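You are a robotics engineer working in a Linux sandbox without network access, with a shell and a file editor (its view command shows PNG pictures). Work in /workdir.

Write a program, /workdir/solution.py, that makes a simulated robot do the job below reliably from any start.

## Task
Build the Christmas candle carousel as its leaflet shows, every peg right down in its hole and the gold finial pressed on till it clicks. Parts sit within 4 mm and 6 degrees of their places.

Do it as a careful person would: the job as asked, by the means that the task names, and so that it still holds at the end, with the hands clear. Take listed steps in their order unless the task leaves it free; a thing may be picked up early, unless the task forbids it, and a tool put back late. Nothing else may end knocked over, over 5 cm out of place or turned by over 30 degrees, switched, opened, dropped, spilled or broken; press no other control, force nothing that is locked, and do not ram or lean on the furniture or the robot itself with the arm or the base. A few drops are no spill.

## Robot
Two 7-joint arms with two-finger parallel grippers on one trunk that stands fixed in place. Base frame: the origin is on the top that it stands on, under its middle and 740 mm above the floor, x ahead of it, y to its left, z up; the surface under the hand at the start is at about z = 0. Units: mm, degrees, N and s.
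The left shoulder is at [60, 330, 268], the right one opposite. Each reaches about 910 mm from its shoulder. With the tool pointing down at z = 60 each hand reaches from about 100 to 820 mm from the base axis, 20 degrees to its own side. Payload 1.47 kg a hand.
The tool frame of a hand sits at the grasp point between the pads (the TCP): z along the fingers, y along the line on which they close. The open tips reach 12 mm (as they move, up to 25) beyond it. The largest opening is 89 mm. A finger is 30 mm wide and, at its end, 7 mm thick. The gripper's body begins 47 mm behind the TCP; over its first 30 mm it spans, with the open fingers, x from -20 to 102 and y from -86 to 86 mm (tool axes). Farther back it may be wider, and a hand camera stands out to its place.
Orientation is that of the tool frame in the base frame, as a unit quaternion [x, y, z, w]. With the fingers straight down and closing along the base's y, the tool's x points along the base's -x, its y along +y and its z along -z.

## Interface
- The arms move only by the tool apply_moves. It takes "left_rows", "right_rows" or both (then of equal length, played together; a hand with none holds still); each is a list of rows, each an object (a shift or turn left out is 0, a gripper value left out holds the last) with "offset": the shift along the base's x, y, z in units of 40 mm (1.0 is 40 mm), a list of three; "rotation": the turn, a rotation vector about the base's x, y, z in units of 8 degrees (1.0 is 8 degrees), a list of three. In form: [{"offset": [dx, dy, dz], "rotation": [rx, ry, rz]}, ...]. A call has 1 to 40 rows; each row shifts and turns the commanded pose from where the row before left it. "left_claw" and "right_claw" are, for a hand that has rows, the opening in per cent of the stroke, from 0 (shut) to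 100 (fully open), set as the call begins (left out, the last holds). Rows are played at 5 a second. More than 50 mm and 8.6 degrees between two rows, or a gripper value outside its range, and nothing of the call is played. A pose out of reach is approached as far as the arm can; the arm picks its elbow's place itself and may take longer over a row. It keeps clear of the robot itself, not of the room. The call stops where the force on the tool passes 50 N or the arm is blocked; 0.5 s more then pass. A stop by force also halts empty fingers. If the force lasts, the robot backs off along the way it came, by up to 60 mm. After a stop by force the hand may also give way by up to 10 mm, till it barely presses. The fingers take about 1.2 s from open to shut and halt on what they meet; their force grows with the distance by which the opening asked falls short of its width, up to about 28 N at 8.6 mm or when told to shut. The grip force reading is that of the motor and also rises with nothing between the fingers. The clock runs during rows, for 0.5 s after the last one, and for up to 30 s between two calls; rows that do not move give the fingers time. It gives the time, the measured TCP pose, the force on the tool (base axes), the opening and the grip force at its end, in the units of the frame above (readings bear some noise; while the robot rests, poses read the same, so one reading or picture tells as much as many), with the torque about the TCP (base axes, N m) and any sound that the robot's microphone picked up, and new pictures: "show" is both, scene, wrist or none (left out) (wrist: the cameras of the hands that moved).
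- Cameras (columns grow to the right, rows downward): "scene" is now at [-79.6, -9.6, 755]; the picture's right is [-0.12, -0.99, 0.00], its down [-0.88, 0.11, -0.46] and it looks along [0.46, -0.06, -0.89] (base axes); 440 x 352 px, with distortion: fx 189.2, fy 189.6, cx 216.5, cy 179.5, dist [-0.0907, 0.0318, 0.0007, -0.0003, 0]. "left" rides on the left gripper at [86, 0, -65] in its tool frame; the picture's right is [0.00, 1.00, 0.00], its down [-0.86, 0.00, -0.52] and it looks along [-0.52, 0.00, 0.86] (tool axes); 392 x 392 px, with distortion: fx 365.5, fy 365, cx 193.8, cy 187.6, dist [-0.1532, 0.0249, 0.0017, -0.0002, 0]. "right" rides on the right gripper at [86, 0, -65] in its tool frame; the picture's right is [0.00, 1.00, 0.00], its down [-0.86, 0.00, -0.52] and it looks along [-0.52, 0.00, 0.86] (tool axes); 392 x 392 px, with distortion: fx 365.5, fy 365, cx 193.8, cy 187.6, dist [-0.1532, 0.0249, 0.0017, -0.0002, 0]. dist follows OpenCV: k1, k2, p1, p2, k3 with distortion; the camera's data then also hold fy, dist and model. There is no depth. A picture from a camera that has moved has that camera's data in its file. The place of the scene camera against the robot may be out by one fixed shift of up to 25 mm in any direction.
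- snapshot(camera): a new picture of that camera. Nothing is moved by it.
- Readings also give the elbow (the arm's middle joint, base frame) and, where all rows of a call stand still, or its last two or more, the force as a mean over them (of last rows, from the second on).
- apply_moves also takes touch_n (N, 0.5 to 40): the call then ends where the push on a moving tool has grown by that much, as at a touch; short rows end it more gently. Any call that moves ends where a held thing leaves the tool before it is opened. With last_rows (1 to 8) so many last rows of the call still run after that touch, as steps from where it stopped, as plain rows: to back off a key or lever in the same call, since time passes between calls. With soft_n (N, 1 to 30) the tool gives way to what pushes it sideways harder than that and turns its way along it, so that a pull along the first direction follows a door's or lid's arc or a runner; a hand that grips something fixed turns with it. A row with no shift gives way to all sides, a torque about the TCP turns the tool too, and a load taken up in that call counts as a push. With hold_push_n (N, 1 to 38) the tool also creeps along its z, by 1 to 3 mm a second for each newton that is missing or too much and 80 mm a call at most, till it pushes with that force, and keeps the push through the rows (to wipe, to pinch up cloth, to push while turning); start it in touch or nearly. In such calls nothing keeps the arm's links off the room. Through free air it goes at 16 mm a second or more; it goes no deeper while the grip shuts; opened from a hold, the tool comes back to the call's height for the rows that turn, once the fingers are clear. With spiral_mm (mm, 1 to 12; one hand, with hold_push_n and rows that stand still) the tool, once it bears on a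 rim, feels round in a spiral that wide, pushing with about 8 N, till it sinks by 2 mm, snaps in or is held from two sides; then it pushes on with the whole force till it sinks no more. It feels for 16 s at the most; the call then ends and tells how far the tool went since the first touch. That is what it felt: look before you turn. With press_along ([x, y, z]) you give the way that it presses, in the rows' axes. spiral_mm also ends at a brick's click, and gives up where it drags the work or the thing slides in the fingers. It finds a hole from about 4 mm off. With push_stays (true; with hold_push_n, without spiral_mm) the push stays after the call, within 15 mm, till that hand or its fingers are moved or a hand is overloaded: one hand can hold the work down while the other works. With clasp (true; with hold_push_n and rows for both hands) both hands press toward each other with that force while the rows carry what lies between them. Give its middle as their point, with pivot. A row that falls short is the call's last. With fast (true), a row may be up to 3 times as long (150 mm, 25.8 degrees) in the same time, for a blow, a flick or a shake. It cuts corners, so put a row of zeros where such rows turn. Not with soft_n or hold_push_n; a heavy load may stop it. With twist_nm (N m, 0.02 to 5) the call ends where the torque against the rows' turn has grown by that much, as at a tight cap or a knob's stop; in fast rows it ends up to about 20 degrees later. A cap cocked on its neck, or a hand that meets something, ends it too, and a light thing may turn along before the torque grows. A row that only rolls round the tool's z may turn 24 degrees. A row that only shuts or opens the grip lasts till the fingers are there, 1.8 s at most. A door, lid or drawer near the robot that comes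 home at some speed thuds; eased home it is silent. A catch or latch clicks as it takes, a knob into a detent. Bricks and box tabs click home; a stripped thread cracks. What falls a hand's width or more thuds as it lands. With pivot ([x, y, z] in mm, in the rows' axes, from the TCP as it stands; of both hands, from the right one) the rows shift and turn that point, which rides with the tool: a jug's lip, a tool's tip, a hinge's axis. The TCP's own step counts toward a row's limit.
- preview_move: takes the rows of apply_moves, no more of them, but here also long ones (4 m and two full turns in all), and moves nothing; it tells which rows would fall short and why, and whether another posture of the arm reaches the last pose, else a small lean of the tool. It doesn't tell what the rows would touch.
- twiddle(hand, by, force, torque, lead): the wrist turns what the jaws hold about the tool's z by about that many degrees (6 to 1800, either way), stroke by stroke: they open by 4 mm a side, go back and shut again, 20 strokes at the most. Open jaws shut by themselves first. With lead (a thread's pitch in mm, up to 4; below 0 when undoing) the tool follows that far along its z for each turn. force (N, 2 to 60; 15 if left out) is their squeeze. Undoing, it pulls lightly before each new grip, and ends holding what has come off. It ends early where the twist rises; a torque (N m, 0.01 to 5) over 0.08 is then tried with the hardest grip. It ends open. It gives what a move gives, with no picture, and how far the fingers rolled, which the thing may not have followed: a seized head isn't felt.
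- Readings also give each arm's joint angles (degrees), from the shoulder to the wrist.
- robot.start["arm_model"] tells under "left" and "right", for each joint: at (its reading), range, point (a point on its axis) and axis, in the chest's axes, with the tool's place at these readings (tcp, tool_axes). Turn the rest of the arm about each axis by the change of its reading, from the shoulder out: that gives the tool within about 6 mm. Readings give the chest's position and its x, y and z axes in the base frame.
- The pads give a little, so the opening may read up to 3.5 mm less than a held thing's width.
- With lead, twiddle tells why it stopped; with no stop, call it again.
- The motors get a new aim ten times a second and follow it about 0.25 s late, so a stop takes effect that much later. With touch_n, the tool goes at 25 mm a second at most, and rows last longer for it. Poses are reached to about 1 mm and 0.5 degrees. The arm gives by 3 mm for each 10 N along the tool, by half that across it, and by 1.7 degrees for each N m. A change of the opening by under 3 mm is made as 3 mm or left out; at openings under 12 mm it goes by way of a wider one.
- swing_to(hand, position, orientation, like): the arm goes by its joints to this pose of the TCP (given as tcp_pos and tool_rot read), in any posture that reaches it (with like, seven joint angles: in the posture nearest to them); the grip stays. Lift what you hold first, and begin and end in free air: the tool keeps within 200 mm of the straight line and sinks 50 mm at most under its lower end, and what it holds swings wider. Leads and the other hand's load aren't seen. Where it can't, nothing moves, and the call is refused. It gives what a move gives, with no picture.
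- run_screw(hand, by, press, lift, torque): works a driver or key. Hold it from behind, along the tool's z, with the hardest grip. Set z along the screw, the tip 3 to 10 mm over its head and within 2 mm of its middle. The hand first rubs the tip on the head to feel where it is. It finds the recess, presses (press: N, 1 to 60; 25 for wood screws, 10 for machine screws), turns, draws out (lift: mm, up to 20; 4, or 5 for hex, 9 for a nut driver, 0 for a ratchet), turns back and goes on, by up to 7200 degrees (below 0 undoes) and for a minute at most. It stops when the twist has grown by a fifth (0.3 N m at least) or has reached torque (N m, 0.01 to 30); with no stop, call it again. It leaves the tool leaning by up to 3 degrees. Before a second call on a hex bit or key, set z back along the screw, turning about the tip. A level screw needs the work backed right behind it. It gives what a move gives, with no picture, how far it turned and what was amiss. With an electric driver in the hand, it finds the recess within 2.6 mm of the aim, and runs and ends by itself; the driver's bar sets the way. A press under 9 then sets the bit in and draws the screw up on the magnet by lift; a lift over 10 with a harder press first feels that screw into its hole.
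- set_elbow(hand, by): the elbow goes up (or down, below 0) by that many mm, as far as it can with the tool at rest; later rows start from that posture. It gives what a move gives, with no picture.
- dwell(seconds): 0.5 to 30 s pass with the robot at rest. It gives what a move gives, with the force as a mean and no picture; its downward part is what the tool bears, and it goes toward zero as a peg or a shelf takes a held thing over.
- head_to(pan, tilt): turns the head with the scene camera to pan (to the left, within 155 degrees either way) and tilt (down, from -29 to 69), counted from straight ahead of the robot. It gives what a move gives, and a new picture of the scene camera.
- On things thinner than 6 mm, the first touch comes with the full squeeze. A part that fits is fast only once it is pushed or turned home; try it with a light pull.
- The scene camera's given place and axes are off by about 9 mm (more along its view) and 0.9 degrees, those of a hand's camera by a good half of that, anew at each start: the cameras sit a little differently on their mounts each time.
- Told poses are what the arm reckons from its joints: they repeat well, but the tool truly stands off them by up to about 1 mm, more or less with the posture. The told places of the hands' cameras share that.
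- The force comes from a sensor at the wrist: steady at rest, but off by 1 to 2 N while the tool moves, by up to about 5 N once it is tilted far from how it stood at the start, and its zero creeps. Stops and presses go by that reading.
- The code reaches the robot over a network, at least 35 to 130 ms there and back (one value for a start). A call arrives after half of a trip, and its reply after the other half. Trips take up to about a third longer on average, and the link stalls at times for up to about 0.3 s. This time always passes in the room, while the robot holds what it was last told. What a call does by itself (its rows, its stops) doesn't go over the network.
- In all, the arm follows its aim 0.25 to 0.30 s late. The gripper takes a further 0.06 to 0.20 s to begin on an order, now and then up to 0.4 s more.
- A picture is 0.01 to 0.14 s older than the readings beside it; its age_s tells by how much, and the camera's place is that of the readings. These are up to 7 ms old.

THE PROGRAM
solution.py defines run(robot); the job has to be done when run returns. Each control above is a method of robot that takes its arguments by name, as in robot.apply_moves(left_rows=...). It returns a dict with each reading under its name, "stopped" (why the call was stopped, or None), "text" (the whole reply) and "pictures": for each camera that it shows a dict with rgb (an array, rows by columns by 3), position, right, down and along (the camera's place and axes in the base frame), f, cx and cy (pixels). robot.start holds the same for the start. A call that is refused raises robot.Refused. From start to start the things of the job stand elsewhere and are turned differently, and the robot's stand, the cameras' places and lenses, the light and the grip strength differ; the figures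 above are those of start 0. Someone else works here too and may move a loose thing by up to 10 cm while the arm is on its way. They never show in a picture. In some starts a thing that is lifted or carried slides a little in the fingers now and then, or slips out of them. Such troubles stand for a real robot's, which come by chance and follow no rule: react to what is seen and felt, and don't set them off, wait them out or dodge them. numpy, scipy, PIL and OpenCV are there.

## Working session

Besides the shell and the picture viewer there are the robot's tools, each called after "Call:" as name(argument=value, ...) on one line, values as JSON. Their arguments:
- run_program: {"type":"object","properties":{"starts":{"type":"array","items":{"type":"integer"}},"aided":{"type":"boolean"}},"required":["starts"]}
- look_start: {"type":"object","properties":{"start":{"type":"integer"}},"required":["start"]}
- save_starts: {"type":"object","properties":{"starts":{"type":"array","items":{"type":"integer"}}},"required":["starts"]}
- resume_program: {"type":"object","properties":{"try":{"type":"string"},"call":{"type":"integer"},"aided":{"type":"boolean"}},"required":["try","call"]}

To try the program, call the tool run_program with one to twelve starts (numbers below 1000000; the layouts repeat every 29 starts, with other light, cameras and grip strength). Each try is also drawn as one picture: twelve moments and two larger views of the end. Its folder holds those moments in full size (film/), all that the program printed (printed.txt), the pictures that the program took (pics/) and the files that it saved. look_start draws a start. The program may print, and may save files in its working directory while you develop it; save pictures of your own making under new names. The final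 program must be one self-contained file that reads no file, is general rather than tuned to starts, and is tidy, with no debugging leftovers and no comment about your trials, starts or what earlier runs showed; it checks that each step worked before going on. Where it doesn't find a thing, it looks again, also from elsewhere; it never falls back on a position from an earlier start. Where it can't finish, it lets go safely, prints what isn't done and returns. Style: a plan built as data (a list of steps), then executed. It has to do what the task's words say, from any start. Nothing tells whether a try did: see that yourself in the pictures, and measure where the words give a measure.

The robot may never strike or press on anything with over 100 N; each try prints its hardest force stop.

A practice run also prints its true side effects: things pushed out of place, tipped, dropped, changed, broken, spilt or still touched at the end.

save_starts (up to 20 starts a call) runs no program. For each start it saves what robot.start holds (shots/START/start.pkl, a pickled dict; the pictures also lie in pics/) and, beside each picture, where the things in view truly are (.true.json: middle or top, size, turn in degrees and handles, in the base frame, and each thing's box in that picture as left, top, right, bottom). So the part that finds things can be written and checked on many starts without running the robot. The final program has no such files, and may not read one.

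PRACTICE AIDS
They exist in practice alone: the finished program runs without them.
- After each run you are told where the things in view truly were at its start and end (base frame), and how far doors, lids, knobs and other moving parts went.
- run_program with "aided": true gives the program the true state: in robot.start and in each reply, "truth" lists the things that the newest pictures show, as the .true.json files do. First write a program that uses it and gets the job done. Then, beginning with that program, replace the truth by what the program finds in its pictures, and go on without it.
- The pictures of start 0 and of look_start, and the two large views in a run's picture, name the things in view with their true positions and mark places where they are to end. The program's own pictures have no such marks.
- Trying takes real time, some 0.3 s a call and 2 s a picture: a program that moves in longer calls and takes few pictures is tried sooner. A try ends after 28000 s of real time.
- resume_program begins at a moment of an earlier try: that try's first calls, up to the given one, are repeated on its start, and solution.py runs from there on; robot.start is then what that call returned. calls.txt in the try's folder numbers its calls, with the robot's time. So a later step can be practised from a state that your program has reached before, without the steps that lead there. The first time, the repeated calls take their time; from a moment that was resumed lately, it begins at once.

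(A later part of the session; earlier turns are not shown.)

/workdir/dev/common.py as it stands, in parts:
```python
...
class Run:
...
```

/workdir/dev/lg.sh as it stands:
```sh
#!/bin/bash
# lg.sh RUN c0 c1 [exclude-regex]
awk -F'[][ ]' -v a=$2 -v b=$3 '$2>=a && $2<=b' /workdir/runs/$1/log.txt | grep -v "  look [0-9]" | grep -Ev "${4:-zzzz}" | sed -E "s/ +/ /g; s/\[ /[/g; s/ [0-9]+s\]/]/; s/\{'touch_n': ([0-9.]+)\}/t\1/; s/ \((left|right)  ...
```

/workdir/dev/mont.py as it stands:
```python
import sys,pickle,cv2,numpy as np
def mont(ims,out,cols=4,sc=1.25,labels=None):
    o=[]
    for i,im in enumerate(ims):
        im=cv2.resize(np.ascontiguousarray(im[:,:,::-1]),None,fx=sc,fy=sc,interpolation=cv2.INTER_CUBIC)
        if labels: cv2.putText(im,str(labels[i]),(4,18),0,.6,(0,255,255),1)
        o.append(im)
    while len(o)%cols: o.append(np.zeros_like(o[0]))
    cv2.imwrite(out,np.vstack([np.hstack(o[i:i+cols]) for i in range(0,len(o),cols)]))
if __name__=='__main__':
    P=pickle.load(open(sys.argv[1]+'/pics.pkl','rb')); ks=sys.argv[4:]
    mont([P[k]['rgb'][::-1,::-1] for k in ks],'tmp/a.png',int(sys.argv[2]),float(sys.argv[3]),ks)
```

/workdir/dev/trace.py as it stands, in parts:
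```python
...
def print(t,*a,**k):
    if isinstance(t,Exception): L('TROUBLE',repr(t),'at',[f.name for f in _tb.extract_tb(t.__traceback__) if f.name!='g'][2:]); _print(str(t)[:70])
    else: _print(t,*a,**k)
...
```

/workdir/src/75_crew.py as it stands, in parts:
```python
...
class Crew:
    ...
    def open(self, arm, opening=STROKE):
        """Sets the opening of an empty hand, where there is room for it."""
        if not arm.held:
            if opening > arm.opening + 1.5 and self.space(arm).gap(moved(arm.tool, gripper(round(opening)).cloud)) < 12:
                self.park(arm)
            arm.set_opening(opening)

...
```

```bash
cd /workdir && W=170 dev/lg.sh 022_start48 303 326 | grep -v "travel" | head -50; grep -h "press_on" runs/022_start*/log.txt | grep -E "press |press/|t3|touch_n': 3" | sed -E 's/ +/ /g' | cut -c1-170 | head -50
```

```text
[303] . seat/look/look r [433.9 -167.9 156.8] F [-0.7 -1. 0.1] w 16.3 {'show': 'wrist'} 
[304] . seat/look/look l [324.2 -166.9 146.9] F [-0.4 -0.8 0.1] w 88.7 {'show': 'wrist'} 
[304] refit base [66, 67] 0.81 d [0.1 -0.3 -0. 0. -0. 0. ] -> [361.3 -175.4 0.1 35.8 -0. 0. ]
[304] gauge pillar [66, 67] True 0.77 dgrip [0.2 -0.2 -0.3 0.1 -0. 0. ]
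[304] measure pillar [66, 67] True 0.77 dgrip [0.2 -0.2 -0.3 0.1 -0. 0. ]
[305] . seat/lower_to/glide r [433.7 -167.8 156.5] F [-0.9 -0.8 0.2] w 16.3 t4 
[305] at [0.5 -0.2 18.1 -0.2 -0.3 0.1] t4
[306] . seat/push_in/settle r [433.6 -167.6 153.3] F [-0.8 -0.8 -0.2] w 16.3 
[307] . seat/push_in/settle r [434.9 -167.9 153.5] F [-0.8 -0.7 0.1] w 16.3 
[308] . seat/push_in/settle r [433.2 -167.8 154.1] F [-1.1 -1. 0.1] w 16.3 
[308] at [-1.1 0.1 15.7 -0. 0.2 0.1] {}
[309] . seat/push_in/glide r [434.5 -167.7 144. ] F [-0.8 -0.8 0. ] w 16.3 t2.5 
[309] at [1.3 -0.1 5.6 -0.2 -0.3 0.1] t2.5
[310] . seat/push_in/glide r [434.5 -167.6 140.7] F [-0.8 -0.8 0.5] w 16.3 t3 STOP row 4
[310] at [1.3 0.2 2.3 -0. -0.2 0.1] touch t3
[311] . seat/push_in/glide r [434.7 -167.5 140.7] F [-0.7 -0.9 0.3] w 16.3 t7 STOP row 4
[311] at [1.7 0.3 2.3 -0. -0.4 -0.3] touch t7
[312] . seat/release/let_go/set_opening r [434.8 -167.5 140.7] F [-1.2 -0.9 0.4] w 26.4 {'right_claw': 29.55056179775281} 
[313] . seat/release/glide r [433.2 -167.7 206.1] F [-1. -0.7 0.1] w 26.4 
[314] . seat/looks_right/look/look r [433.2 -167.7 205.8] F [-0.9 -0.6 0.1] w 26.4 {'show': 'wrist'} 
[315] . seat/looks_right/look/look l [324.2 -166.9 146.9] F [-0.4 -0.7 0. ] w 88.7 {'show': 'wrist'} 
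[315] refit base [68, 69] 0.82 d [-0.3 0.3 0.1 -0. -0. -0.1] -> [361. -175.1 0.2 35.8 -0. 0. ]
[315] refit pillar [68, 69] 0.75 d [1. -0.2 3.4 -0.4 0.8 0. ] -> [439.5 -167.5 16.5 35.8 0.9 0.1]
[315] WRONG pillar [0.7, -0.7, 3.4, 0.1, 0.9, -0.0] 0.75
[315] TROUBLE Trouble('the carousel looks wrong after setting the pillar') at ['advance', 'add_part', 'fit_in', 'seat']
[318] . recover/audit/look_at_carousel/open/set_opening r [433.2 -167.7 205.7] F [-1.2 -0.7 0.1] w 88.7 {'right_claw': 100.0} 
[320] . recover/audit/look_at_carousel/view_from/look r [237.3 -44.3 268.2] F [-1. -0.7 0.2] w 88.7 {'show': 'wrist'} 
[322] . recover/audit/look_at_carousel/view_from/look r [240.6 -240.6 298.2] F [-0.9 -0.9 0.5] w 88.7 {'show': 'wrist'} 
[325] . recover/audit/look_at_carousel/view_from/look r [395.2 -361.3 268.7] F [-0.8 -0.8 0.5] w 88.7 {'show': 'wrist'} 
[325] refit base [70, 71, 72] 0.75 d [-0.5 -0. -0.1 -0.1 0. 0. ] -> [360.5 -175.1 0. 35.8 0. -0.1]
[325] refit turntable [70, 71, 72] 0.87 d [1.2 -0.3 -0.1 -0.4 -0.1 -1.5] -> [360.9 -175.5 30.3 35. 0.2 -0.4]
[325] AUDIT True [-0.8]
[325] === advance setting 3 x pillar on the base real 1448 cpu 292
[325] choose pillar [416.9 -367.2 7.2 0.1 0.3 0.1] firm-direct 1.2 s -> ('right', 'cost', 0.1, 'grasp', [0.0, 0.0, 127.0, 45.0, 0.0, 180.0], 'take', [-134.9, -0.1, -0.3],
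[326] . take/get_hold/open/set_opening r [395.2 -361.2 268.8] F [-1.1 -0.9 0.5] w 35.5 {'right_claw': 39.662921348314605} 
[675 1360s] . press_home/press_on/glide l [313. 172.6 277.8] F [-0.4 0. 1.2] w 8.0 {'touch_n': 3} STOP row 8 (left hand): the force on the tool changed by as much as was 
[676 1360s] . press_home/press_on/press l [313.2 173.5 277.4] F [-0.3 -0.1 4.1] w 8.4 
[677 1361s] . press_home/press_on/press l [312.8 172.1 277.2] F [-0.1 -0.4 6.3] w 8.4 
[678 1362s] . press_home/press_on/press l [313.5 172.6 276.6] F [-0.4 -0.2 8.2] w 8.8 
[679 1363s] . press_home/press_on/press l [314.2 172.1 276.5] F [-0.2 -0.3 11.7] w 9.2 
[680 1364s] . press_home/press_on/press l [313.5 172.2 275.9] F [-0.2 -0.4 13.5] w 9.2 
[681 1365s] . press_home/press_on/press l [313.2 172.2 274.7] F [-0.8 0.2 15.2] w 9.7 
[682 1366s] . press_home/press_on/press l [312.4 173.6 277.9] F [-0.4 0. 1.3] w 11.6 STOP row 4 (left hand): the held thing left the tool; the commanded pose is now the 
[749 1480s] . seat/press_on/glide l [321.5 206.2 251.4] F [0.1 0.7 1.2] w 0.0 {'touch_n': 3} STOP row 10 (left hand): the force on the tool changed by as much as was aske
[750 1481s] . seat/press_on/press l [321.6 206.1 251.3] F [0.2 1.4 4.3] w 0.0 
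[751 1482s] . seat/press_on/press l [321.5 206.7 251.1] F [0.5 1.7 7.8] w 0.0 
[752 1483s] . seat/press_on/press l [321. 206.4 251.2] F [-0.3 0.6 1.5] w 0.0 
[802 1584s] . seat/press_on/glide l [282.1 158.4 251.6] F [0.2 1.1 1.5] w 0.0 {'touch_n': 3} STOP row 10 (left hand): the force on the tool changed by as much as was aske
[803 1585s] . seat/press_on/press l [282.5 157.9 251.5] F [-0.1 0.5 4.6] w 0.0 
[804 1585s] . seat/press_on/press l [282.8 158. 251.6] F [-0.6 0.4 8.1] w 0.0 
[805 1587s] . seat/press_on/press l [281.7 158.9 251.7] F [0. 0.8 1.6] w 0.0 
[852 1670s] . seat/press_on/glide l [346.9 184.5 250.9] F [0. 0.4 1.3] w 0.0 {'touch_n': 3} STOP row 10 (left hand): the force on the tool changed by as much as was asked
[853 1671s] . seat/press_on/press l [347.5 184.4 250.5] F [0.8 0.4 4.4] w 0.0 
[854 1672s] . seat/press_on/press l [347.7 184.8 250.4] F [1.2 0.8 7.8] w 0.0 
[855 1673s] . seat/press_on/press l [347. 184.8 250.6] F [0.4 0.6 1.6] w 0.0 
[901 1755s] . seat/press_on/glide l [310.5 136. 251. ] F [0.1 0.6 1.6] w 0.0 {'touch_n': 3} STOP row 10 (left hand): the force on the tool changed by as much as was asked
[902 1755s] . seat/press_on/press l [310.8 135.5 250.9] F [0.2 0.2 4.4] w 0.0 
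[903 1756s] . seat/press_on/press l [310.6 135.6 250.8] F [-0.2 -0.5 8.1] w 0.0 
[904 1758s] . seat/press_on/press l [310.4 136.3 251. ] F [0. 0.6 1.2] w 0.0 
[947 1844s] . seat/press_on/glide l [288.9 192.5 251.8] F [-0.5 0.9 1.6] w 0.0 {'touch_n': 3} STOP row 10 (left hand): the force on the tool changed by as much as was ask
[948 1844s] . seat/press_on/press l [289.2 192.4 251.8] F [-1. 1.4 5. ] w 0.0 
[949 1845s] . seat/press_on/press l [289.7 193.1 251.9] F [-1.4 1.6 8.9] w 0.0 
[950 1846s] . seat/press_on/press l [289.2 193.4 251.9] F [-0.2 0.7 1.5] w 0.0 
[559 1097s] . press_home/press_on/glide l [312.2 122.5 277.7] F [0.9 0.4 0.3] w 8.5 {'touch_n': 3} STOP row 8 (left hand): the force on the tool changed by as much as was
[560 1098s] . press_home/press_on/press l [312.5 122.8 277.4] F [0.9 0.2 3.5] w 8.8 
[561 1099s] . press_home/press_on/press l [312.5 122.1 277.3] F [0.5 0.1 5. ] w 8.8 
[562 1099s] . press_home/press_on/press l [312.2 121.7 276.8] F [0.9 0.3 7.7] w 9.2 
[563 1101s] . press_home/press_on/press l [313.2 122.3 276.1] F [ 0.9 0.2 10. ] w 9.5 
[564 1102s] . press_home/press_on/press l [312.3 121.3 275.8] F [ 0.7 -0.1 13.6] w 9.5 
[565 1102s] . press_home/press_on/press l [312.9 121.9 274.8] F [ 1.1 0.2 14.9] w 9.5 
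[566 1104s] . press_home/press_on/press l [311.7 122.6 277.9] F [1. 0.4 0. ] w 17.7 STOP row 4 (left hand): the held thing left the tool; the commanded pose is now the 
[703 1346s] . seat/press_on/glide l [346.2 139.7 251.1] F [0.9 0.3 1.2] w 0.0 {'touch_n': 3} STOP row 10 (left hand): the force on the tool changed by as much as was aske
[704 1347s] . seat/press_on/press l [346. 140. 251.1] F [1.6 0.5 4.1] w 0.0 
[705 1348s] . seat/press_on/press l [346.8 139.7 250.8] F [2. 0.8 7.1] w 0.0 
[706 1349s] . seat/press_on/press l [345.9 140.1 251.2] F [0.9 0.2 1. ] w 0.0 
[782 1498s] . seat/press_on/glide r [286.9 139.8 252.1] F [-0.2 0.1 0.8] w 0.0 {'touch_n': 3} STOP row 10 (right hand): the force on the tool changed by as much as was as
[783 1499s] . seat/press_on/press r [287. 139.4 252. ] F [-0.7 0.6 3.5] w 0.0 
[784 1500s] . seat/press_on/press r [287. 140.2 251.9] F [-1. 0.5 6. ] w 0.0 
[785 1501s] . seat/press_on/press r [287. 139.2 252.1] F [0. 0.7 0.7] w 0.0 
[722 1582s] . press_home/press_on/glide r [ 331.7 -126.1 277.1] F [-0.4 0.2 1.4] w 8.4 {'touch_n': 3} STOP row 9 (right hand): the force on the tool changed by as much as
[723 1582s] . press_home/press_on/press r [ 331.8 -126.9 276.9] F [-0.4 0.3 4.2] w 8.4 
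[724 1583s] . press_home/press_on/press r [ 331.8 -125.3 276.6] F [-0.3 0.2 5.8] w 8.4 
[725 1584s] . press_home/press_on/press r [ 332.3 -125.6 276.1] F [-0.1 0.2 9. ] w 8.7 
[726 1585s] . press_home/press_on/press r [ 332.2 -125.5 275.7] F [-0.2 0.3 11.8] w 9.3 
[727 1586s] . press_home/press_on/press r [ 331.9 -126.3 275.3] F [ 0. 0.4 13.6] w 9.6 
```

```bash
cd /workdir && ls runs/022_start48; cat > dev/t37.py <<'EOF'
exec(open('/workdir/dev/common.py').read())
R=Run('022_start48')
for n in list(range(60,100))+[max(R.looks)]:
    r=R.looks[n]
    if r['truth']:
        print(n,r['call'],[(t['centre'],t.get('tilt')) for t in r['truth'] if 'pillar' in t['name'] and t['centre'][1]>-300])
EOF
python3 dev/t37.py | head -50; W=170 dev/lg.sh 022_start48 280 303 | grep -v "travel" | head -50
```

```text
calls.txt
film
film.png
log.txt
looks.pkl
pics
printed.txt
solution.py
states.pkl
60 279 []
61 281 []
62 285 []
63 295 [([440.0, -169.0, 131.0], 0)]
64 298 [([440.0, -166.0, 110.0], 1)]
65 301 [([440.0, -166.0, 110.0], 1)]
66 303 [([436.0, -168.0, 100.0], 1)]
67 304 [([436.0, -168.0, 100.0], 1)]
68 314 [([438.0, -167.0, 84.0], 0)]
69 315 [([438.0, -167.0, 84.0], 0)]
70 320 [([438.0, -167.0, 84.0], 0)]
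71 322 [([438.0, -167.0, 84.0], 0)]
72 325 [([438.0, -167.0, 84.0], 0)]
73 328 [([438.0, -167.0, 84.0], 0)]
74 337 [([438.0, -167.0, 84.0], 0), ([316.0, -112.0, 132.0], 0)]
75 340 [([438.0, -167.0, 84.0], 0), ([316.0, -111.0, 109.0], 1)]
76 344 [([438.0, -167.0, 84.0], 0), ([316.0, -111.0, 109.0], 1)]
77 353 [([438.0, -168.0, 84.0], 0), ([316.0, -112.0, 84.0], 0)]
78 354 [([438.0, -168.0, 84.0], 0), ([316.0, -112.0, 84.0], 0)]
79 360 [([438.0, -168.0, 84.0], 0), ([316.0, -112.0, 84.0], 0)]
80 368 [([438.0, -168.0, 84.0], 0), ([330.0, -246.0, 131.0], 1), ([316.0, -112.0, 84.0], 0)]
81 371 [([438.0, -168.0, 84.0], 0), ([329.0, -245.0, 110.0], 1), ([316.0, -112.0, 84.0], 0)]
82 374 [([438.0, -168.0, 84.0], 0), ([329.0, -245.0, 110.0], 1), ([316.0, -112.0, 84.0], 0)]
83 383 [([438.0, -168.0, 84.0], 0), ([328.0, -246.0, 84.0], 0), ([315.0, -112.0, 84.0], 0)]
84 384 [([438.0, -168.0, 84.0], 0), ([328.0, -246.0, 84.0], 0), ([315.0, -112.0, 84.0], 0)]
85 391 [([438.0, -168.0, 84.0], 0), ([328.0, -246.0, 84.0], 0), ([315.0, -112.0, 84.0], 0)]
86 406 [([438.0, -168.0, 84.0], 0), ([328.0, -246.0, 84.0], 0), ([315.0, -112.0, 84.0], 0)]
87 408 [([438.0, -168.0, 84.0], 0), ([328.0, -246.0, 84.0], 0), ([315.0, -112.0, 84.0], 0)]
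88 411 [([438.0, -168.0, 84.0], 0), ([328.0, -246.0, 84.0], 0), ([315.0, -112.0, 84.0], 0)]
89 414 [([438.0, -168.0, 84.0], 0), ([328.0, -246.0, 84.0], 0), ([315.0, -112.0, 84.0], 0)]
90 424 [([438.0, -168.0, 84.0], 0), ([328.0, -246.0, 84.0], 0), ([315.0, -112.0, 84.0], 0)]
91 426 [([438.0, -168.0, 84.0], 0), ([328.0, -246.0, 84.0], 0), ([315.0, -112.0, 84.0], 0)]
92 429 [([438.0, -168.0, 84.0], 0), ([328.0, -246.0, 84.0], 0), ([315.0, -112.0, 84.0], 0)]
93 438 [([438.0, -168.0, 84.0], 0), ([328.0, -246.0, 84.0], 0), ([315.0, -112.0, 84.0], 0)]
94 439 [([438.0, -168.0, 84.0], 0), ([328.0, -246.0, 84.0], 0), ([315.0, -112.0, 84.0], 0)]
95 445 [([438.0, -168.0, 84.0], 0), ([328.0, -246.0, 84.0], 0), ([315.0, -112.0, 84.0], 0)]
96 455 [([438.0, -168.0, 84.0], 0), ([328.0, -246.0, 84.0], 0), ([315.0, -112.0, 84.0], 0)]
97 458 [([438.0, -168.0, 84.0], 0), ([328.0, -246.0, 84.0], 0), ([315.0, -112.0, 84.0], 0)]
98 462 [([438.0, -168.0, 84.0], 0), ([328.0, -246.0, 84.0], 0), ([315.0, -112.0, 84.0], 0)]
99 469 [([438.0, -168.0, 84.0], 0), ([328.0, -246.0, 84.0], 0), ([315.0, -112.0, 84.0], 0)]
190 929 [([438.0, -168.0, 84.0], 0), ([329.0, -246.0, 84.0], 0), ([316.0, -111.0, 84.0], 0)]
[281] . clear/relay/lay_down/find_anew/inspect/close_view/view_from/look l [263.4 20.2 132. ] F [0.4 0.5 0.1] w 88.7 {'show': 'wrist'} 
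[281] refit vane [60, 61] 0.9 d [2.5 1.2 -0.6 3.2 13.2 1.7] -> [202.1 67.7 17.5 -91. 13.9 -28.7]
[281] forget vane [202.1 67.7 17.5 -91. 13.9 -28.7]
[281] found vane 0.9 [202.1 67.7 17.6 -91. 13.9 -28.8]
[281] === advance clearing the ground round the base real 1354 cpu 281
[281] === advance setting 3 x pillar on the base real 1354 cpu 281
[281] choose pillar [277. -367.5 7.7 1. 0.3 0.3] firm-direct 3.4 s -> ('right', 'cost', 1.8, 'grasp', [0.0, 0.0, 127.0, 15.0, 0.0, 180.0], 'take', [-164.0, -0.2, -0.3], '
[283] . take/get_hold/open/set_opening r [264.2 -483.3 440.5] F [-1.2 -0.7 -0.1] w 35.5 {'right_claw': 39.662921348314605} 
[285] . take/get_hold/last_look/look r [278.3 -368.5 199.9] F [-1. -0.9 0.4] w 35.5 {'show': 'wrist'} 
[285] refit stand [62] 0.86 d [0.1 -0.9 -0.1 -0. -0.1 -0.1] -> [382.1 -393.3 0. 0.6 0. 0. ]
[285] refit pillar [62] 0.93 d [-0.6 -0.2 -0.2 0.2 0. -0. ] -> [276.6 -368.4 7.2 0.8 0.2 0.4]
[286] . take/get_hold/shut_on/glide r [278.2 -369.6 189.6] F [-0.8 -0.8 0.3] w 35.5 
[287] . take/get_hold/shut_on/glide r [277. -369.9 145.9] F [-0.9 -0.6 0.1] w 35.5 t4 
[288] . take/get_hold/shut_on/glide r [276.3 -369. 134.3] F [-1. -0.8 0.2] w 35.5 t3 
[289] . take/get_hold/shut_on/set_opening r [276.4 -369.1 134.1] F [-1.2 -0.8 0.3] w 16.8 {'right_claw': 0.0} 
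[290] . take/glide r [276.9 -369.4 154.3] F [-1.1 -0.8 -0.1] w 16.8 
[291] . take/glide r [276.8 -369.2 182.4] F [-1.2 -0.7 0.1] w 16.8 
[295] . approach/look/look r [439.2 -168.3 188.1] F [-0.9 -0.6 0.1] w 16.3 {'show': 'wrist'} 
[295] refit base [63] 0.81 d [-0.3 0.1 0. 0. 0.1 0.1] -> [361. -175.3 -0. 35.7 0. 0. ]
[295] gauge pillar [63] True 0.81 dgrip [1.2 1.2 2.5 0.4 1.1 -0. ]
[295] measure pillar [63] True 0.81 dgrip [1.2 1.2 2.5 0.4 1.1 -0. ]
[297] . seat/lower_to/glide r [439.6 -164.8 167.2] F [-0.7 -0.8 0.2] w 16.3 t4 
[297] at [0.5 0.3 24.9 -0. -0.1 0.2] t4
[298] . seat/post_onlooker/look r [439.6 -164.8 167.5] F [-0.9 -0.8 0. ] w 16.3 {'show': 'wrist'} 
[301] . seat/post_onlooker/close_view/view_from/look l [324.2 -166.8 146.8] F [-0.3 -0.8 0. ] w 88.7 {'show': 'wrist'} 
[301] refit base [64, 65] 0.82 d [0.3 0.2 0.2 0. -0. 0.1] -> [361.2 -175.1 0.1 35.8 -0. 0. ]
[301] gauge pillar [64, 65] True 0.77 dgrip [1.7 -0.3 -3.6 -0.1 -2. -0. ]
[301] measure pillar [64, 65] True 0.77 dgrip [1.7 -0.3 -3.6 -0.1 -2. -0. ]
[302] . seat/lower_to/glide r [433.8 -168. 156.7] F [-0.7 -0.9 -0.1] w 16.3 t4 
[302] at [-0.5 -0.7 17.9 -0.1 0.2 -0.3] t4
[303] . seat/look/look r [433.9 -167.9 156.8] F [-0.7 -1. 0.1] w 16.3 {'show': 'wrist'} 
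```

```bash
cd /workdir && cat dev/lk.py dev/t20.py; grep -E "INJECT|TROUBLE|choose|found" runs/022_start35/log.txt | sed -n '25,50p' | cut -c1-200; cat src/65_space.py
```

```text
# lk.py run [shape name|-] n n n ... : draws looks with the model as it stood at the next look
from common import *
R=Run(sys.argv[1]); name=sys.argv[2]; ims=[]; ns=list(map(int,sys.argv[3:]))
raw=name.endswith('!'); name=name.rstrip('!')
for n in ns:
    v=R.view(n); T=v.b.bench.things
    if len(T)<3: T=mkthings(R.states[0])
    if name=='-': ims.append(draw(v,[] if raw else T,380,crop=False))
    else:
        t=min([t for t in T if t.shape.name==name],key=lambda t:norm(v.pixels(t.centre)-v.middle))
        ims.append(draw(v,[t],380,others=T,pad=25,more=T,raw=raw))
show(ims,min(4,len(ims)),ns)
from common import *
from collections import Counter
def why(space,thing,grasp,above):
    tool=thing.pose@grasp.frame
    if not np.isfinite(awkwardness(space.arm,tool,grasp.width)): return 'a'
    boxes=gripper_boxes(grasp.width,grasp.width+5); g=space.box_gaps(tool,boxes)
    if g[:4].min()<0.9: return 'f'
    if g[4:].min()<3: return 'b'
    if not finger_room(space,tool,grasp.width,(2.5,5,9)): return 'r'
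    shut=gripper_boxes(grasp.width,grasp.width)
    if not all(space.box_gaps(shift(z=z)@tool,shut).min()>1 for z in (20,above)): return 'l'
    P=space.chain.postures(tool)
    if not len(P): return 'k'
    if space.arm_gaps(P).max()<0: return 'g'
    if not space.postures([tool@shift(z=-BACK_OFF),tool,shift(z=above)@tool]): return 'p'
    return '#'
if __name__=='__main__':
  for name,shape in (('017_start14',TREE),('017_start15',TREE),('017_start6',TREE)):
    b=mkbuilder(Run(name).states[-1]); t=min(b.bench.loose(shape),key=lambda t:t.centre[0]); print(name,desc(t.pose))
    t.pose=shift(*t.pose[:2,3])
    S=[b.crew.space(a,[t],[REST]) for a in b.crew.arms]
    for lean in range(-60,61,15):
        g=list(grasps_from_above(np.eye(4),*UPRIGHT_GRIPS[shape],[lean]))[0]
        print(f'{lean:4}',*[''.join(why(s,t,Grasp(turn('z',k+(180 if lean<0 else 0))@g.frame,g.width,0),45) for k in range(-120,121,15)) for s in S])
[42 84s]   found vane 0.83 [363.8 413.6   9.1 -67.3  -9.6 -79.6]
[42 84s] choose turntable [274.7  50.1  -0.8  34.   -0.    0.1] firm-direct 1.9 s -> ('right', 'cost', 0.6, 'grasp', [-0.0, 0.0, 39.9, 135.0, 0.0, 180.0], 'take', [-11.0, 0.1, 0.1], 'leave', [316.6, -
[52 133s] TROUBLE Trouble("the fingers didn't shut on the turntable") at ['advance', 'add_part', 'fit_in', 'take', 'get_hold', 'shut_on']
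[65 170s]   found turntable 0.76 [252.7 132.3  -0.2  39.4  -0.1  -0. ]
[65 170s] TROUBLE Trouble("the turntable wasn't where it had been") at ['advance', 'add_part', 'make_sure_of']
[65 170s] choose turntable [252.7 132.3  -0.2  39.4  -0.1  -0. ] firm-direct 3.2 s -> ('right', 'cost', 0.9, 'grasp', [-0.0, 0.0, 39.9, 135.0, 0.0, 180.0], 'take', [-5.6, -0.1, 0.1], 'leave', [316.6, 
[93 224s] choose fir tree [ 560.5 -256.6   -0.1   -3.5    0.     0.1] firm-direct 2.3 s -> ('right', 'cost', 0.6, 'grasp', [-0.0, -0.0, 39.4, -105.0, 0.0, 180.0], 'take', [71.5, -0.1, 0.1], 'leave', [
[124 284s] choose fir tree [ 157.4 -282.    -0.7   -4.7   -0.    -0.1] firm-direct 3.6 s -> None
[124 284s] choose fir tree [ 157.4 -282.    -0.7   -4.7   -0.    -0.1] turn-relay 3.6 s -> None
[124 284s] choose fir tree [ 157.4 -282.    -0.7   -4.7   -0.    -0.1] make-direct 38.0 s -> ('left', 'cost', 10.6, 'grasp', [1.0, 14.1, 50.5, 86.1, 30.5, 180.0], 'take', [-98.6, -30.6, 0.0], 'leave',
[138 338s] TROUBLE Trouble('the fir tree slipped out of the left hand') at ['advance', 'add_part', 'fit_in', 'take', 'glide', '<genexpr>', 'play', 'call']
[149 360s]   found fir tree 0.81 [ 148.8 -308.9   19.2   94.7   75.7  159.3]
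[156 374s] choose fir tree [ 148.1 -309.1   19.3   95.4   75.2  160. ] firm-direct 0.1 s -> None
[156 374s] choose fir tree [ 148.1 -309.1   19.3   95.4   75.2  160. ] turn-relay 0.2 s -> None
[156 374s] choose fir tree [ 148.1 -309.1   19.3   95.4   75.2  160. ] make-direct 23.4 s -> None
[156 374s] choose fir tree [ 148.1 -309.1   19.3   95.4   75.2  160. ] make-relay 28.1 s -> None
[166 423s]   found fir tree 0.73 [ 148.4 -308.8   19.1   89.8   74.9  154.6]
[172 435s] choose fir tree [ 148.5 -308.9   19.4   90.    74.8  154.9] turn-relay 0.3 s -> None
[172 435s] choose fir tree [ 148.5 -308.9   19.4   90.    74.8  154.9] make-relay 31.2 s -> None
[193 503s] TROUBLE Trouble('no hand has room for the next move') at ['advance', 'add_part', 'put_aside']
[193 503s] choose fir tree [ 148.5 -308.9   19.4   90.    74.8  154.9] firm-direct 0.1 s -> None
[193 503s] choose fir tree [ 148.5 -308.9   19.4   90.    74.8  154.9] turn-relay 0.2 s -> None
[193 503s] choose fir tree [ 148.5 -308.9   19.4   90.    74.8  154.9] make-direct 21.4 s -> None
[193 503s] choose fir tree [ 148.5 -308.9   19.4   90.    74.8  154.9] make-relay 28.3 s -> None
[200 546s]   found fir tree 0.8 [ 148.7 -308.7   19.7   81.3   73.3  146.4]
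[208 560s] choose fir tree [ 148.  -309.2   19.2   81.1   73.4  146.2] turn-relay 0.3 s -> None


# ---------------------------------------------------------------- free room and ways through it

class Space:
    """The room that one arm has among the things, with the other arm in any of some postures."""

    def __init__(self, arm, things, other_postures, floor):
        self.arm, self.chain, self.floor, other = arm, arm.chain, floor, arm.other
        self.things = things + [Thing(gripper(round(other.opening)), tool) for tool in other.chain.tool_at(other_postures)]
        self.points = np.vstack([thing.cloud for thing in self.things])
        self.tree = cKDTree(self.points)
        self.other_balls = other.balls(other_postures).reshape(-1, 3)
        self.other_radius = np.tile(RADIUS, len(other_postures))

    def gap(self, points, enough=40.0):
        """How near the points come to the things."""
        return min(enough, self.tree.query(points, distance_upper_bound=enough)[0].min())

    def box_gaps(self, tool, boxes, enough=25.0):
        """How near each box of the tool comes to the things and the mat."""
        local = moved(inv(tool), self.points)
        local = local[((local > boxes[:, 0].min(0) - enough) & (local < boxes[:, 1].max(0) + enough)).all(1)]
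        corners = moved(tool, box_corners(boxes))
        depths = corners[:, 2].copy()
        for thing in self.things:
            if norm(corners - thing.centre, axis=1).min() < thing.shape.radius:
                inside = thing.shape.solids[0].depth_of(moved(inv(thing.pose), corners))
                depths = np.where(inside < 3, np.minimum(inside, depths), depths)
        return np.minimum(box_distance(boxes, local).min(1, initial=enough), depths.reshape(-1, 8).min(1))

    def arm_gaps(self, postures, berth=15):
        """For each posture, the room that the links have to spare, giving the other arm a berth."""
        balls, tools = self.arm.balls(postures), inv(self.chain.tool_at(postures))
        outer, wrist, trunk = LINK >= 2, LINK >= 5, LINK <= 1
        things = np.minimum(self.tree.query(balls[:, outer], distance_upper_bound=140)[0], balls[:, outer, 2] - 30)
        other = norm(balls[:, :, None] - self.other_balls, axis=-1) - RADIUS[:, None] - self.other_radius
        own = norm(balls[:, wrist, None] - balls[:, None, trunk], axis=-1) - RADIUS[wrist, None] - RADIUS[trunk]
        around = np.concatenate([balls[:, LINK <= 2], np.tile(self.other_balls, (len(balls), 1, 1))], axis=1)
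        local = np.einsum("nij,nkj->nki", tools[:, :3, :3], around) + tools[:, None, :3, 3]
        hand = box_distance(gripper_boxes(0, 60), local.reshape(-1, 3)).min(0).reshape(around.shape[:2])
        return np.min([(things - RADIUS[outer]).min(1) - 15, other.min((1, 2)) - berth, own.min((1, 2)) - 28,
                       (hand - np.r_[RADIUS[LINK <= 2] + 17, self.other_radius + berth]).min(1) - 15], axis=0)

    def followed(self, posture, stops):
        """The postures in which the arm goes straight from stop to stop, or None where it can't."""
        stops = [self.chain.tool_at(posture), *stops]
        path = self.chain.follow(posture, [step for leg in zip(stops, stops[1:]) for step in line(*leg, 25.0)])
        if path is not None and self.chain.slack(path).min() > min(4, self.chain.slack(posture) - 1):
            if self.arm_gaps(path).min() > min(0, self.arm_gaps(posture[None])[0] - 1):
                return path
        return None

    def strain(self, postures):
        """How awkward the postures are: a low elbow, joints near their ends, a straight or flipped wrist."""
        elbows = self.arm.balls(postures)[:, LINK == 3, 2].mean(1)
        ends = np.maximum(0, 30 - self.chain.slack(postures)) / 15
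        return np.maximum(0, 540 - elbows) / 100 + ends + np.maximum(0, 35 - postures[:, 5]) / 25 + (postures[:, 2] / 90) ** 2

    def postures(self, stops, count=1):
        """Easy postures at the first stop from which the arm can go on through the others.

        For a single stop, as for a look, the wrist isn't flipped.
        """
        found = self.chain.postures(stops[0])
        flipped = (found[:, 5] < 10) | (np.abs(found[:, 4]) > 110)
        found = found[(self.chain.slack(found) > 7) & (~flipped | (len(stops) > 1))]
        if len(found):
            gaps = self.arm_gaps(found)
            cost = self.strain(found) + np.abs(found - self.arm.joints).max(1) / 250 - np.minimum(gaps, 30) / 30
            found = found[gaps > 0][np.argsort(cost[gaps > 0])]
        good = []
        for _ in range(count + 3):
            if len(found) and len(good) < count:
                if len(stops) == 1 or self.followed(found[0], stops[1:]) is not None:
                    good.append(found[0])
                found = found[np.abs(found - found[0]).max(1) > 25]
        return good

    def carries(self, path, margin, floor=0.0):
        """Whether the hand and its load keep the margin from all things, and above the floor, along the postures."""
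        cloud = gripper(round(self.arm.opening)).cloud
        if self.arm.held:
            load = self.arm.held.shape.cloud
            cloud = np.vstack([cloud, moved(self.arm.grip, load[::1 + len(load) // 400])])
        points = np.array([moved(tool, cloud) for tool in self.chain.tool_at(path)])
        lowest = points[..., 2].min(1)
        return lowest.min() > min(floor, lowest[0] - 5, lowest[-1] - 5) and self.gap(points, margin) >= margin

    def exits(self, posture):
        """Postures in free air that a straight move reaches from this one, the lowest first."""
        tool, found = self.chain.tool_at(posture), []
        away = unit((tool[:3, 3] - self.arm.shoulder) * (1, 1, 0))
        for distance in (0, 40, 90, 150, 220, 300, 380):
            for direction in (UP, UP + 0.6 * away, UP - 0.6 * away, -tool[:3, 2], away) if distance else (UP,):
                path = self.followed(posture, [shift(*distance * unit(direction)) @ tool])
                if path is not None and self.carries(path[-1:], 28) and self.carries(path, 3):
                    found.append((distance, path[-1]))
                    break
        return found

    def swings(self, start, end):
        """Whether the arm can go from one posture to another by its joints, no nearer to anything than is safe."""
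        path = np.linspace(start, end, int(np.abs(end - start).max() / 2.5) + 2)
        gaps = self.arm_gaps(path, 40)
        return gaps.min() > min(-5, gaps[0] - 1) and self.carries(path, 22, self.floor)

    def straight_way(self, stops):
        """A way to the first stop that leaves the arm fit for the others, as a list of one pose; or None."""
        distance, angle = apart(self.arm.tool, stops[0])
        path = self.followed(self.arm.joints, stops[:1]) if angle < 100 else None
        if path is not None and (len(stops) == 1 or self.followed(path[-1], stops[1:]) is not None):
            easy = self.chain.slack(path[-1]) > 15 and path[-1, 5] > 15 and abs(path[-1, 2]) < 90
            margin = min(20.0, 2 + distance / 8 + angle / 3)
            if (easy or distance < 80) and self.carries(path, margin, self.floor) and self.arm.reaches(stops[0]):
                return [stops[0]]
        return None

    def ways_out(self):
        """The exits from where the arm is now, each with its length and the way there."""
        found = [(rise, posture, self.chain.tool_at(posture)) for rise, posture in self.exits(self.arm.joints)]
        return [(rise, posture, [tool] if rise else []) for rise, posture, tool in found if not rise or self.arm.reaches(tool)]

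    def swung_way(self, target, postures):
        """A way to the pose in one of the postures, as a list of poses to glide to and postures to swing to; or None."""
        starts = self.ways_out() if postures else []
        for posture in postures:
            pairs = sorted(product(starts, self.exits(posture)), key=lambda pair: pair[0][0] + pair[1][0])
            for (_, start, way), (_, end) in pairs:
                if self.swings(start, end):
                    return way + [end, target]
        return None

    def way(self, stops):
        return self.straight_way(stops) or self.swung_way(stops[0], self.postures(stops, 3))

    def way_to_rest(self):
        return self.swung_way(self.chain.tool_at(REST), [REST])

    def detour_to_rest(self):
        """A way to the rest posture by another one that is picked at random; or None."""
        chance = np.random.default_rng(0)
        for _, (_, start, way) in product(range(60), self.ways_out()):
            between = start + chance.random(7) * (REST - start) + chance.normal(size=7) * 20
            if self.chain.slack(between) > 10 and self.swings(start, between) and self.swings(between, REST):
                return way + [between, REST]
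        return None

    def way_aside(self):
        """The short straight way that gives the arm the most room; or None."""
        ways = []
        for direction in np.array(list(product((-1, 0, 1), (-1, 0, 1), (0, 1))), float):
            tool = shift(*50 * unit(direction)) @ self.arm.tool
            path = self.followed(self.arm.joints, [tool]) if direction.any() else None
            if path is not None and self.carries(path, 3) and self.arm.reaches(tool):
                hand = self.gap(moved(tool, gripper(round(self.arm.opening)).cloud))
                ways.append((hand + min(10, self.arm_gaps(path[-1:], 40)[0]) + min(20, self.chain.slack(path[-1])), [tool]))
        return max(ways, key=lambda way: way[0], default=(0, None))[1]


def camera_pose(point, distance, heading, pitch):
    """A camera that looks at the point along a heading, pitched so far from straight down."""
    return shift(*point) @ turn("z", heading) @ turn("y", -pitch) @ DOWN @ turn("z", 90) @ shift(z=-distance)
```

```bash
cd /workdir && W=250 dev/lg.sh 022_start35 124 139 | grep -v "travel"; echo; grep -h "make-" runs/02[0-2]_*/log.txt | grep -v None | sed -E 's/ +/ /g' | cut -c1-220
```

```text
[124] . seat/looks_right/look/look l [398.2 -39.2 170.3] F [-0.4 0.5 0.3] w 88.9 {'show': 'wrist'} 
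[124] refit turntable [35, 36] 0.92 d [0. -0.1 0.2 0.2 -0.1 -0.3] -> [316.5 -138.4 29.8 33.2 -0.2 0. ]
[124] refit fir tree [35, 36] 0.89 d [0. -0.1 0.2 -0.2 0.2 -0. ] -> [333.2 -105.4 32.1 33.2 0.1 -0.1]
[124] SEATED fir tree [0.0, -0.1, 0.2, -0.1, 0.3, -0.0] 0.89 parent yaw -0.2
[124] === advance setting 2 x fir tree on the turntable real 591 cpu 101
[124] choose fir tree [157.4 -282. -0.7 -4.7 -0. -0.1] firm-direct 3.6 s -> None
[124] choose fir tree [157.4 -282. -0.7 -4.7 -0. -0.1] turn-relay 3.6 s -> None
[124] choose fir tree [157.4 -282. -0.7 -4.7 -0. -0.1] make-direct 38.0 s -> ('left', 'cost', 10.6, 'grasp', [1.0, 14.1, 50.5, 86.1, 30.5, 180.0], 'take', [-98.6, -30.6, 0.0], 'leave', [275.9, -126.8, 82.3, -75.8, -30.4, 0.2], 'goal', [18.2, -0.1, 0.
[128] . take/get_hold/open/set_opening l [398.2 -39.3 170.2] F [-0.3 0.8 0.5] w 28.7 {'left_claw': 32.58426966292135} 
[132] . take/get_hold/last_look/look l [164.5 -235.1 105.1] F [-0.4 1.7 0.7] w 28.7 {'show': 'wrist'} 
[132] refit stand [37] 0.78 d [-0.3 -0.4 -0. 0.2 0.1 0. ] -> [352.2 -314.4 0.2 -0.3 0.1 -0. ]
[132] refit fir tree [37] 0.87 d [-0.2 0.4 0.7 0.3 -0. -0. ] -> [157.2 -281.6 -0. -4.7 0. 0.2]
[133] . take/get_hold/shut_on/glide l [164.3 -240.9 98.7] F [-0.3 1.7 0.5] w 28.7 
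[134] . take/get_hold/shut_on/glide l [159.5 -261.7 60.1] F [-0.2 1.7 0.4] w 28.7 t4 
[135] . take/get_hold/shut_on/glide l [160.4 -266.8 51.3] F [-0.3 1.6 0.3] w 28.7 t3 
[136] . take/get_hold/shut_on/set_opening l [160.4 -266.8 51.1] F [-0.4 1.6 0.4] w 24.5 {'left_claw': 0.0} 
[137] . take/glide l [160.4 -267. 71.2] F [-0.3 1.5 0.3] w 24.5 
[138] . take/glide l [159.9 -266.7 96. ] F [-0.3 1.6 0.1] w 0.0 STOP row 2 (left hand): the held thing left the tool; the commanded pose is now the 
[138] TROUBLE Trouble('the fir tree slipped out of the left hand') at ['advance', 'add_part', 'fit_in', 'take', 'glide', '<genexpr>', 'play', 'call']
[138] forget fir tree [157.8 -280.7 45.5 -4.6 -0.1 -0.1]
[138] forget fir tree [157.8 -280.7 45.5 -4.6 -0.1 -0.1]

[79 188s] choose fir tree [ 149.7 -297.2 -0.4 -1.9 0.4 -0.1] make-direct 15.1 s -> ('right', 'cost', 8.8, 'grasp', [18.2, 4.5, 47.4, 14.2, 34.4, 180.0], 'take', [-167.6, -34.7, -0.0], 'leave', [333.0, -177.5, 79.0, 177.2
[108 248s] choose fir tree [ 295.8 -444.4 19.7 -8.3 74.6 151.2] make-relay 21.3 s -> ('right', 'cost', 11.5, 'grasp', [-23.2, 9.3, 34.8, 158.3, -57.6, 0.0], 'take', [29.3, 18.0, 14.5], 'leave', [131.8, -526.3, 34.9, 8.8,
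[69 155s] choose fir tree [ 157.7 -282. -0.4 -0.3 -0.1 -0.3] make-direct 23.9 s -> ('right', 'cost', 8.0, 'grasp', [6.2, 21.9, 57.0, -105.9, -40.6, -180.0], 'take', [73.6, 40.9, -0.3], 'leave', [272.6, -118.3, 89.3, 107.
[750 1519s] choose vane [519.9 487.2 17.1 -98.6 3.6 150.4] make-relay 15.0 s -> ('left', 'cost', 36.0, 'grasp', [-2.1, 2.0, -34.3, -179.3, -6.9, -5.9], 'take', [-95.8, -2.8, -23.7], 'leave', [265.8, -441.3, 45.1, -27.2, 
[78 186s] choose fir tree [ 149.8 -297.6 -0.6 -0.6 0.1 -0. ] make-direct 13.6 s -> ('left', 'cost', 5.2, 'grasp', [13.3, 9.0, 52.1, 33.8, 14.4, 180.0], 'take', [-146.8, -14.5, -0.0], 'leave', [313.9, -160.9, 84.2, -88.0,
[106 250s] choose fir tree [ 295.7 -444.6 19.4 -11.6 73.9 148. ] make-relay 22.0 s -> ('right', 'cost', 13.8, 'grasp', [-25.6, 7.0, 49.0, -15.4, 66.0, 0.0], 'take', [-155.7, -10.3, -6.7], 'leave', [122.5, -534.7, 33.6, -
[230 600s] choose toadstool [692.8 -50.1 15.7 -62.9 79.5 93.5] make-direct 13.8 s -> ('right', 'cost', 14.3, 'grasp', [-19.1, 15.8, 41.9, 161.9, 35.0, -155.3], 'take', [-167.3, 54.9, -38.1], 'leave', [359.8, 0.3, 73.9, -
[880 1844s] choose pillar [282.2 222.2 33.5 1.8 84.7 89.2] make-relay 6.7 s -> ('right', 'cost', 13.1, 'grasp', [-22.0, 3.8, 7.9, 170.7, 84.6, 180.0], 'take', [-87.7, 5.4, -4.0], 'leave', [389.0, -184.5, 31.0, -60.2, 5.4
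[966 2078s] choose pillar [ 410.9 192.4 40.9 -160.8 74.3 161.9] make-relay 10.3 s -> ('left', 'cost', 6.3, 'grasp', [-18.6, 2.8, 70.9, -8.7, 86.1, -0.0], 'take', [38.2, 11.0, -3.7], 'leave', [300.1, 580.7, 27.6, -59.9, -
[990 2140s] choose pillar [ 335.3 518.3 7.7 -150.5 -82.4 90.6] make-direct 18.1 s -> ('left', 'cost', 10.0, 'grasp', [24.4, 3.5, 97.3, -171.7, -50.1, -180.0], 'take', [-59.4, -40.0, -0.8], 'leave', [414.2, 135.8, 109.9, 
[1322 2740s] choose pillar [472.8 125.7 38.6 -6. -74.5 155.6] make-direct 9.5 s -> ('right', 'cost', 14.0, 'grasp', [16.6, 12.3, 57.6, -143.7, -64.6, -180.0], 'take', [163.9, -35.5, -36.2], 'leave', [435.4, 141.3, 70.3, 
[1341 2784s] choose pillar [474. 128.1 38.6 -5.8 -74.6 154.7] make-direct 10.0 s -> ('right', 'cost', 13.3, 'grasp', [17.2, 13.4, 67.9, 37.9, 55.0, 180.0], 'take', [-8.3, 42.3, 42.9], 'leave', [436.6, 140.8, 80.6, 128.3,
[1359 2829s] choose pillar [474.9 128.1 37.2 -5. -75. 153.9] make-direct 10.9 s -> ('right', 'cost', 16.2, 'grasp', [17.2, 10.9, 62.8, -147.4, -64.9, -180.0], 'take', [161.2, -35.5, -31.5], 'leave', [438.1, 144.2, 75.5, 
[102 220s] choose fir tree [ 157.6 -281.8 -0.4 4.3 0. -0.1] make-direct 17.9 s -> ('left', 'cost', 6.0, 'grasp', [8.4, 18.3, 49.0, 65.2, 22.1, 180.0], 'take', [-110.5, -22.2, -0.0], 'leave', [267.1, -124.5, 81.6, -51.3, 
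[514 1012s] choose spindle [439. 43.6 5.3 175.2 84.1 91. ] make-relay 15.7 s -> ('left', 'cost', 25.7, 'grasp', [-22.6, 2.3, 12.3, -6.2, -85.0, 180.0], 'take', [-95.8, -5.1, 0.3], 'leave', [281.1, -153.9, 28.6, 120.1, -5
[124 284s] choose fir tree [ 157.4 -282. -0.7 -4.7 -0. -0.1] make-direct 38.0 s -> ('left', 'cost', 10.6, 'grasp', [1.0, 14.1, 50.5, 86.1, 30.5, 180.0], 'take', [-98.6, -30.6, 0.0], 'leave', [275.9, -126.8, 82.3, -75.8, 
[134 276s] choose fir tree [ 190.7 -360.3 19.7 -19.5 76. 169.5] make-relay 28.8 s -> ('left', 'cost', 17.7, 'grasp', [-25.8, -3.7, 17.9, 8.1, 65.2, 0.0], 'take', [166.8, -10.6, 10.6], 'leave', [267.1, 312.1, 39.6, 84.3, 
[139 318s] choose fir tree [ 190.7 -360.3 19.7 -19.5 76. 169.5] make-relay 29.7 s -> ('left', 'cost', 28.0, 'grasp', [-23.0, 0.0, 18.1, -0.0, 65.7, 0.0], 'take', [170.3, -10.5, 2.6], 'leave', [263.1, 311.7, 37.3, 87.7, -
[143 355s] choose fir tree [ 190.7 -360.3 19.7 -19.5 76. 169.5] make-relay 28.7 s -> ('left', 'cost', 29.9, 'grasp', [-23.6, -3.1, 17.4, 7.5, 52.1, -0.0], 'take', [164.7, -23.5, 10.7], 'leave', [266.3, 311.1, 37.7, 80.9,
[278 541s] choose pillar [ 425.4 -251.2 8.8 145.4 80.3 90.2] make-direct 21.8 s -> ('right', 'cost', 13.8, 'grasp', [-24.7, 4.3, 87.9, 169.4, 63.5, 180.0], 'take', [54.7, 26.6, -1.0], 'leave', [296.0, -221.2, 100.2, 112.
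[160 368s] choose fir tree [ 144.6 -411.9 19.7 -35.5 73.9 151.4] make-relay 26.9 s -> ('right', 'cost', 19.5, 'grasp', [-13.5, 2.8, 0.1, -12.2, 42.0, 0.0], 'take', [177.9, -33.8, -5.1], 'leave', [233.4, 35.5, 32.6, 125.1
[164 404s] choose fir tree [ 144.6 -411.9 19.7 -35.5 73.9 151.4] make-relay 25.9 s -> ('right', 'cost', 24.0, 'grasp', [-15.5, 10.4, 0.9, -33.7, 79.8, 0.0], 'take', [178.5, 4.8, -25.1], 'leave', [199.9, 40.9, 35.3, 65.4,
```

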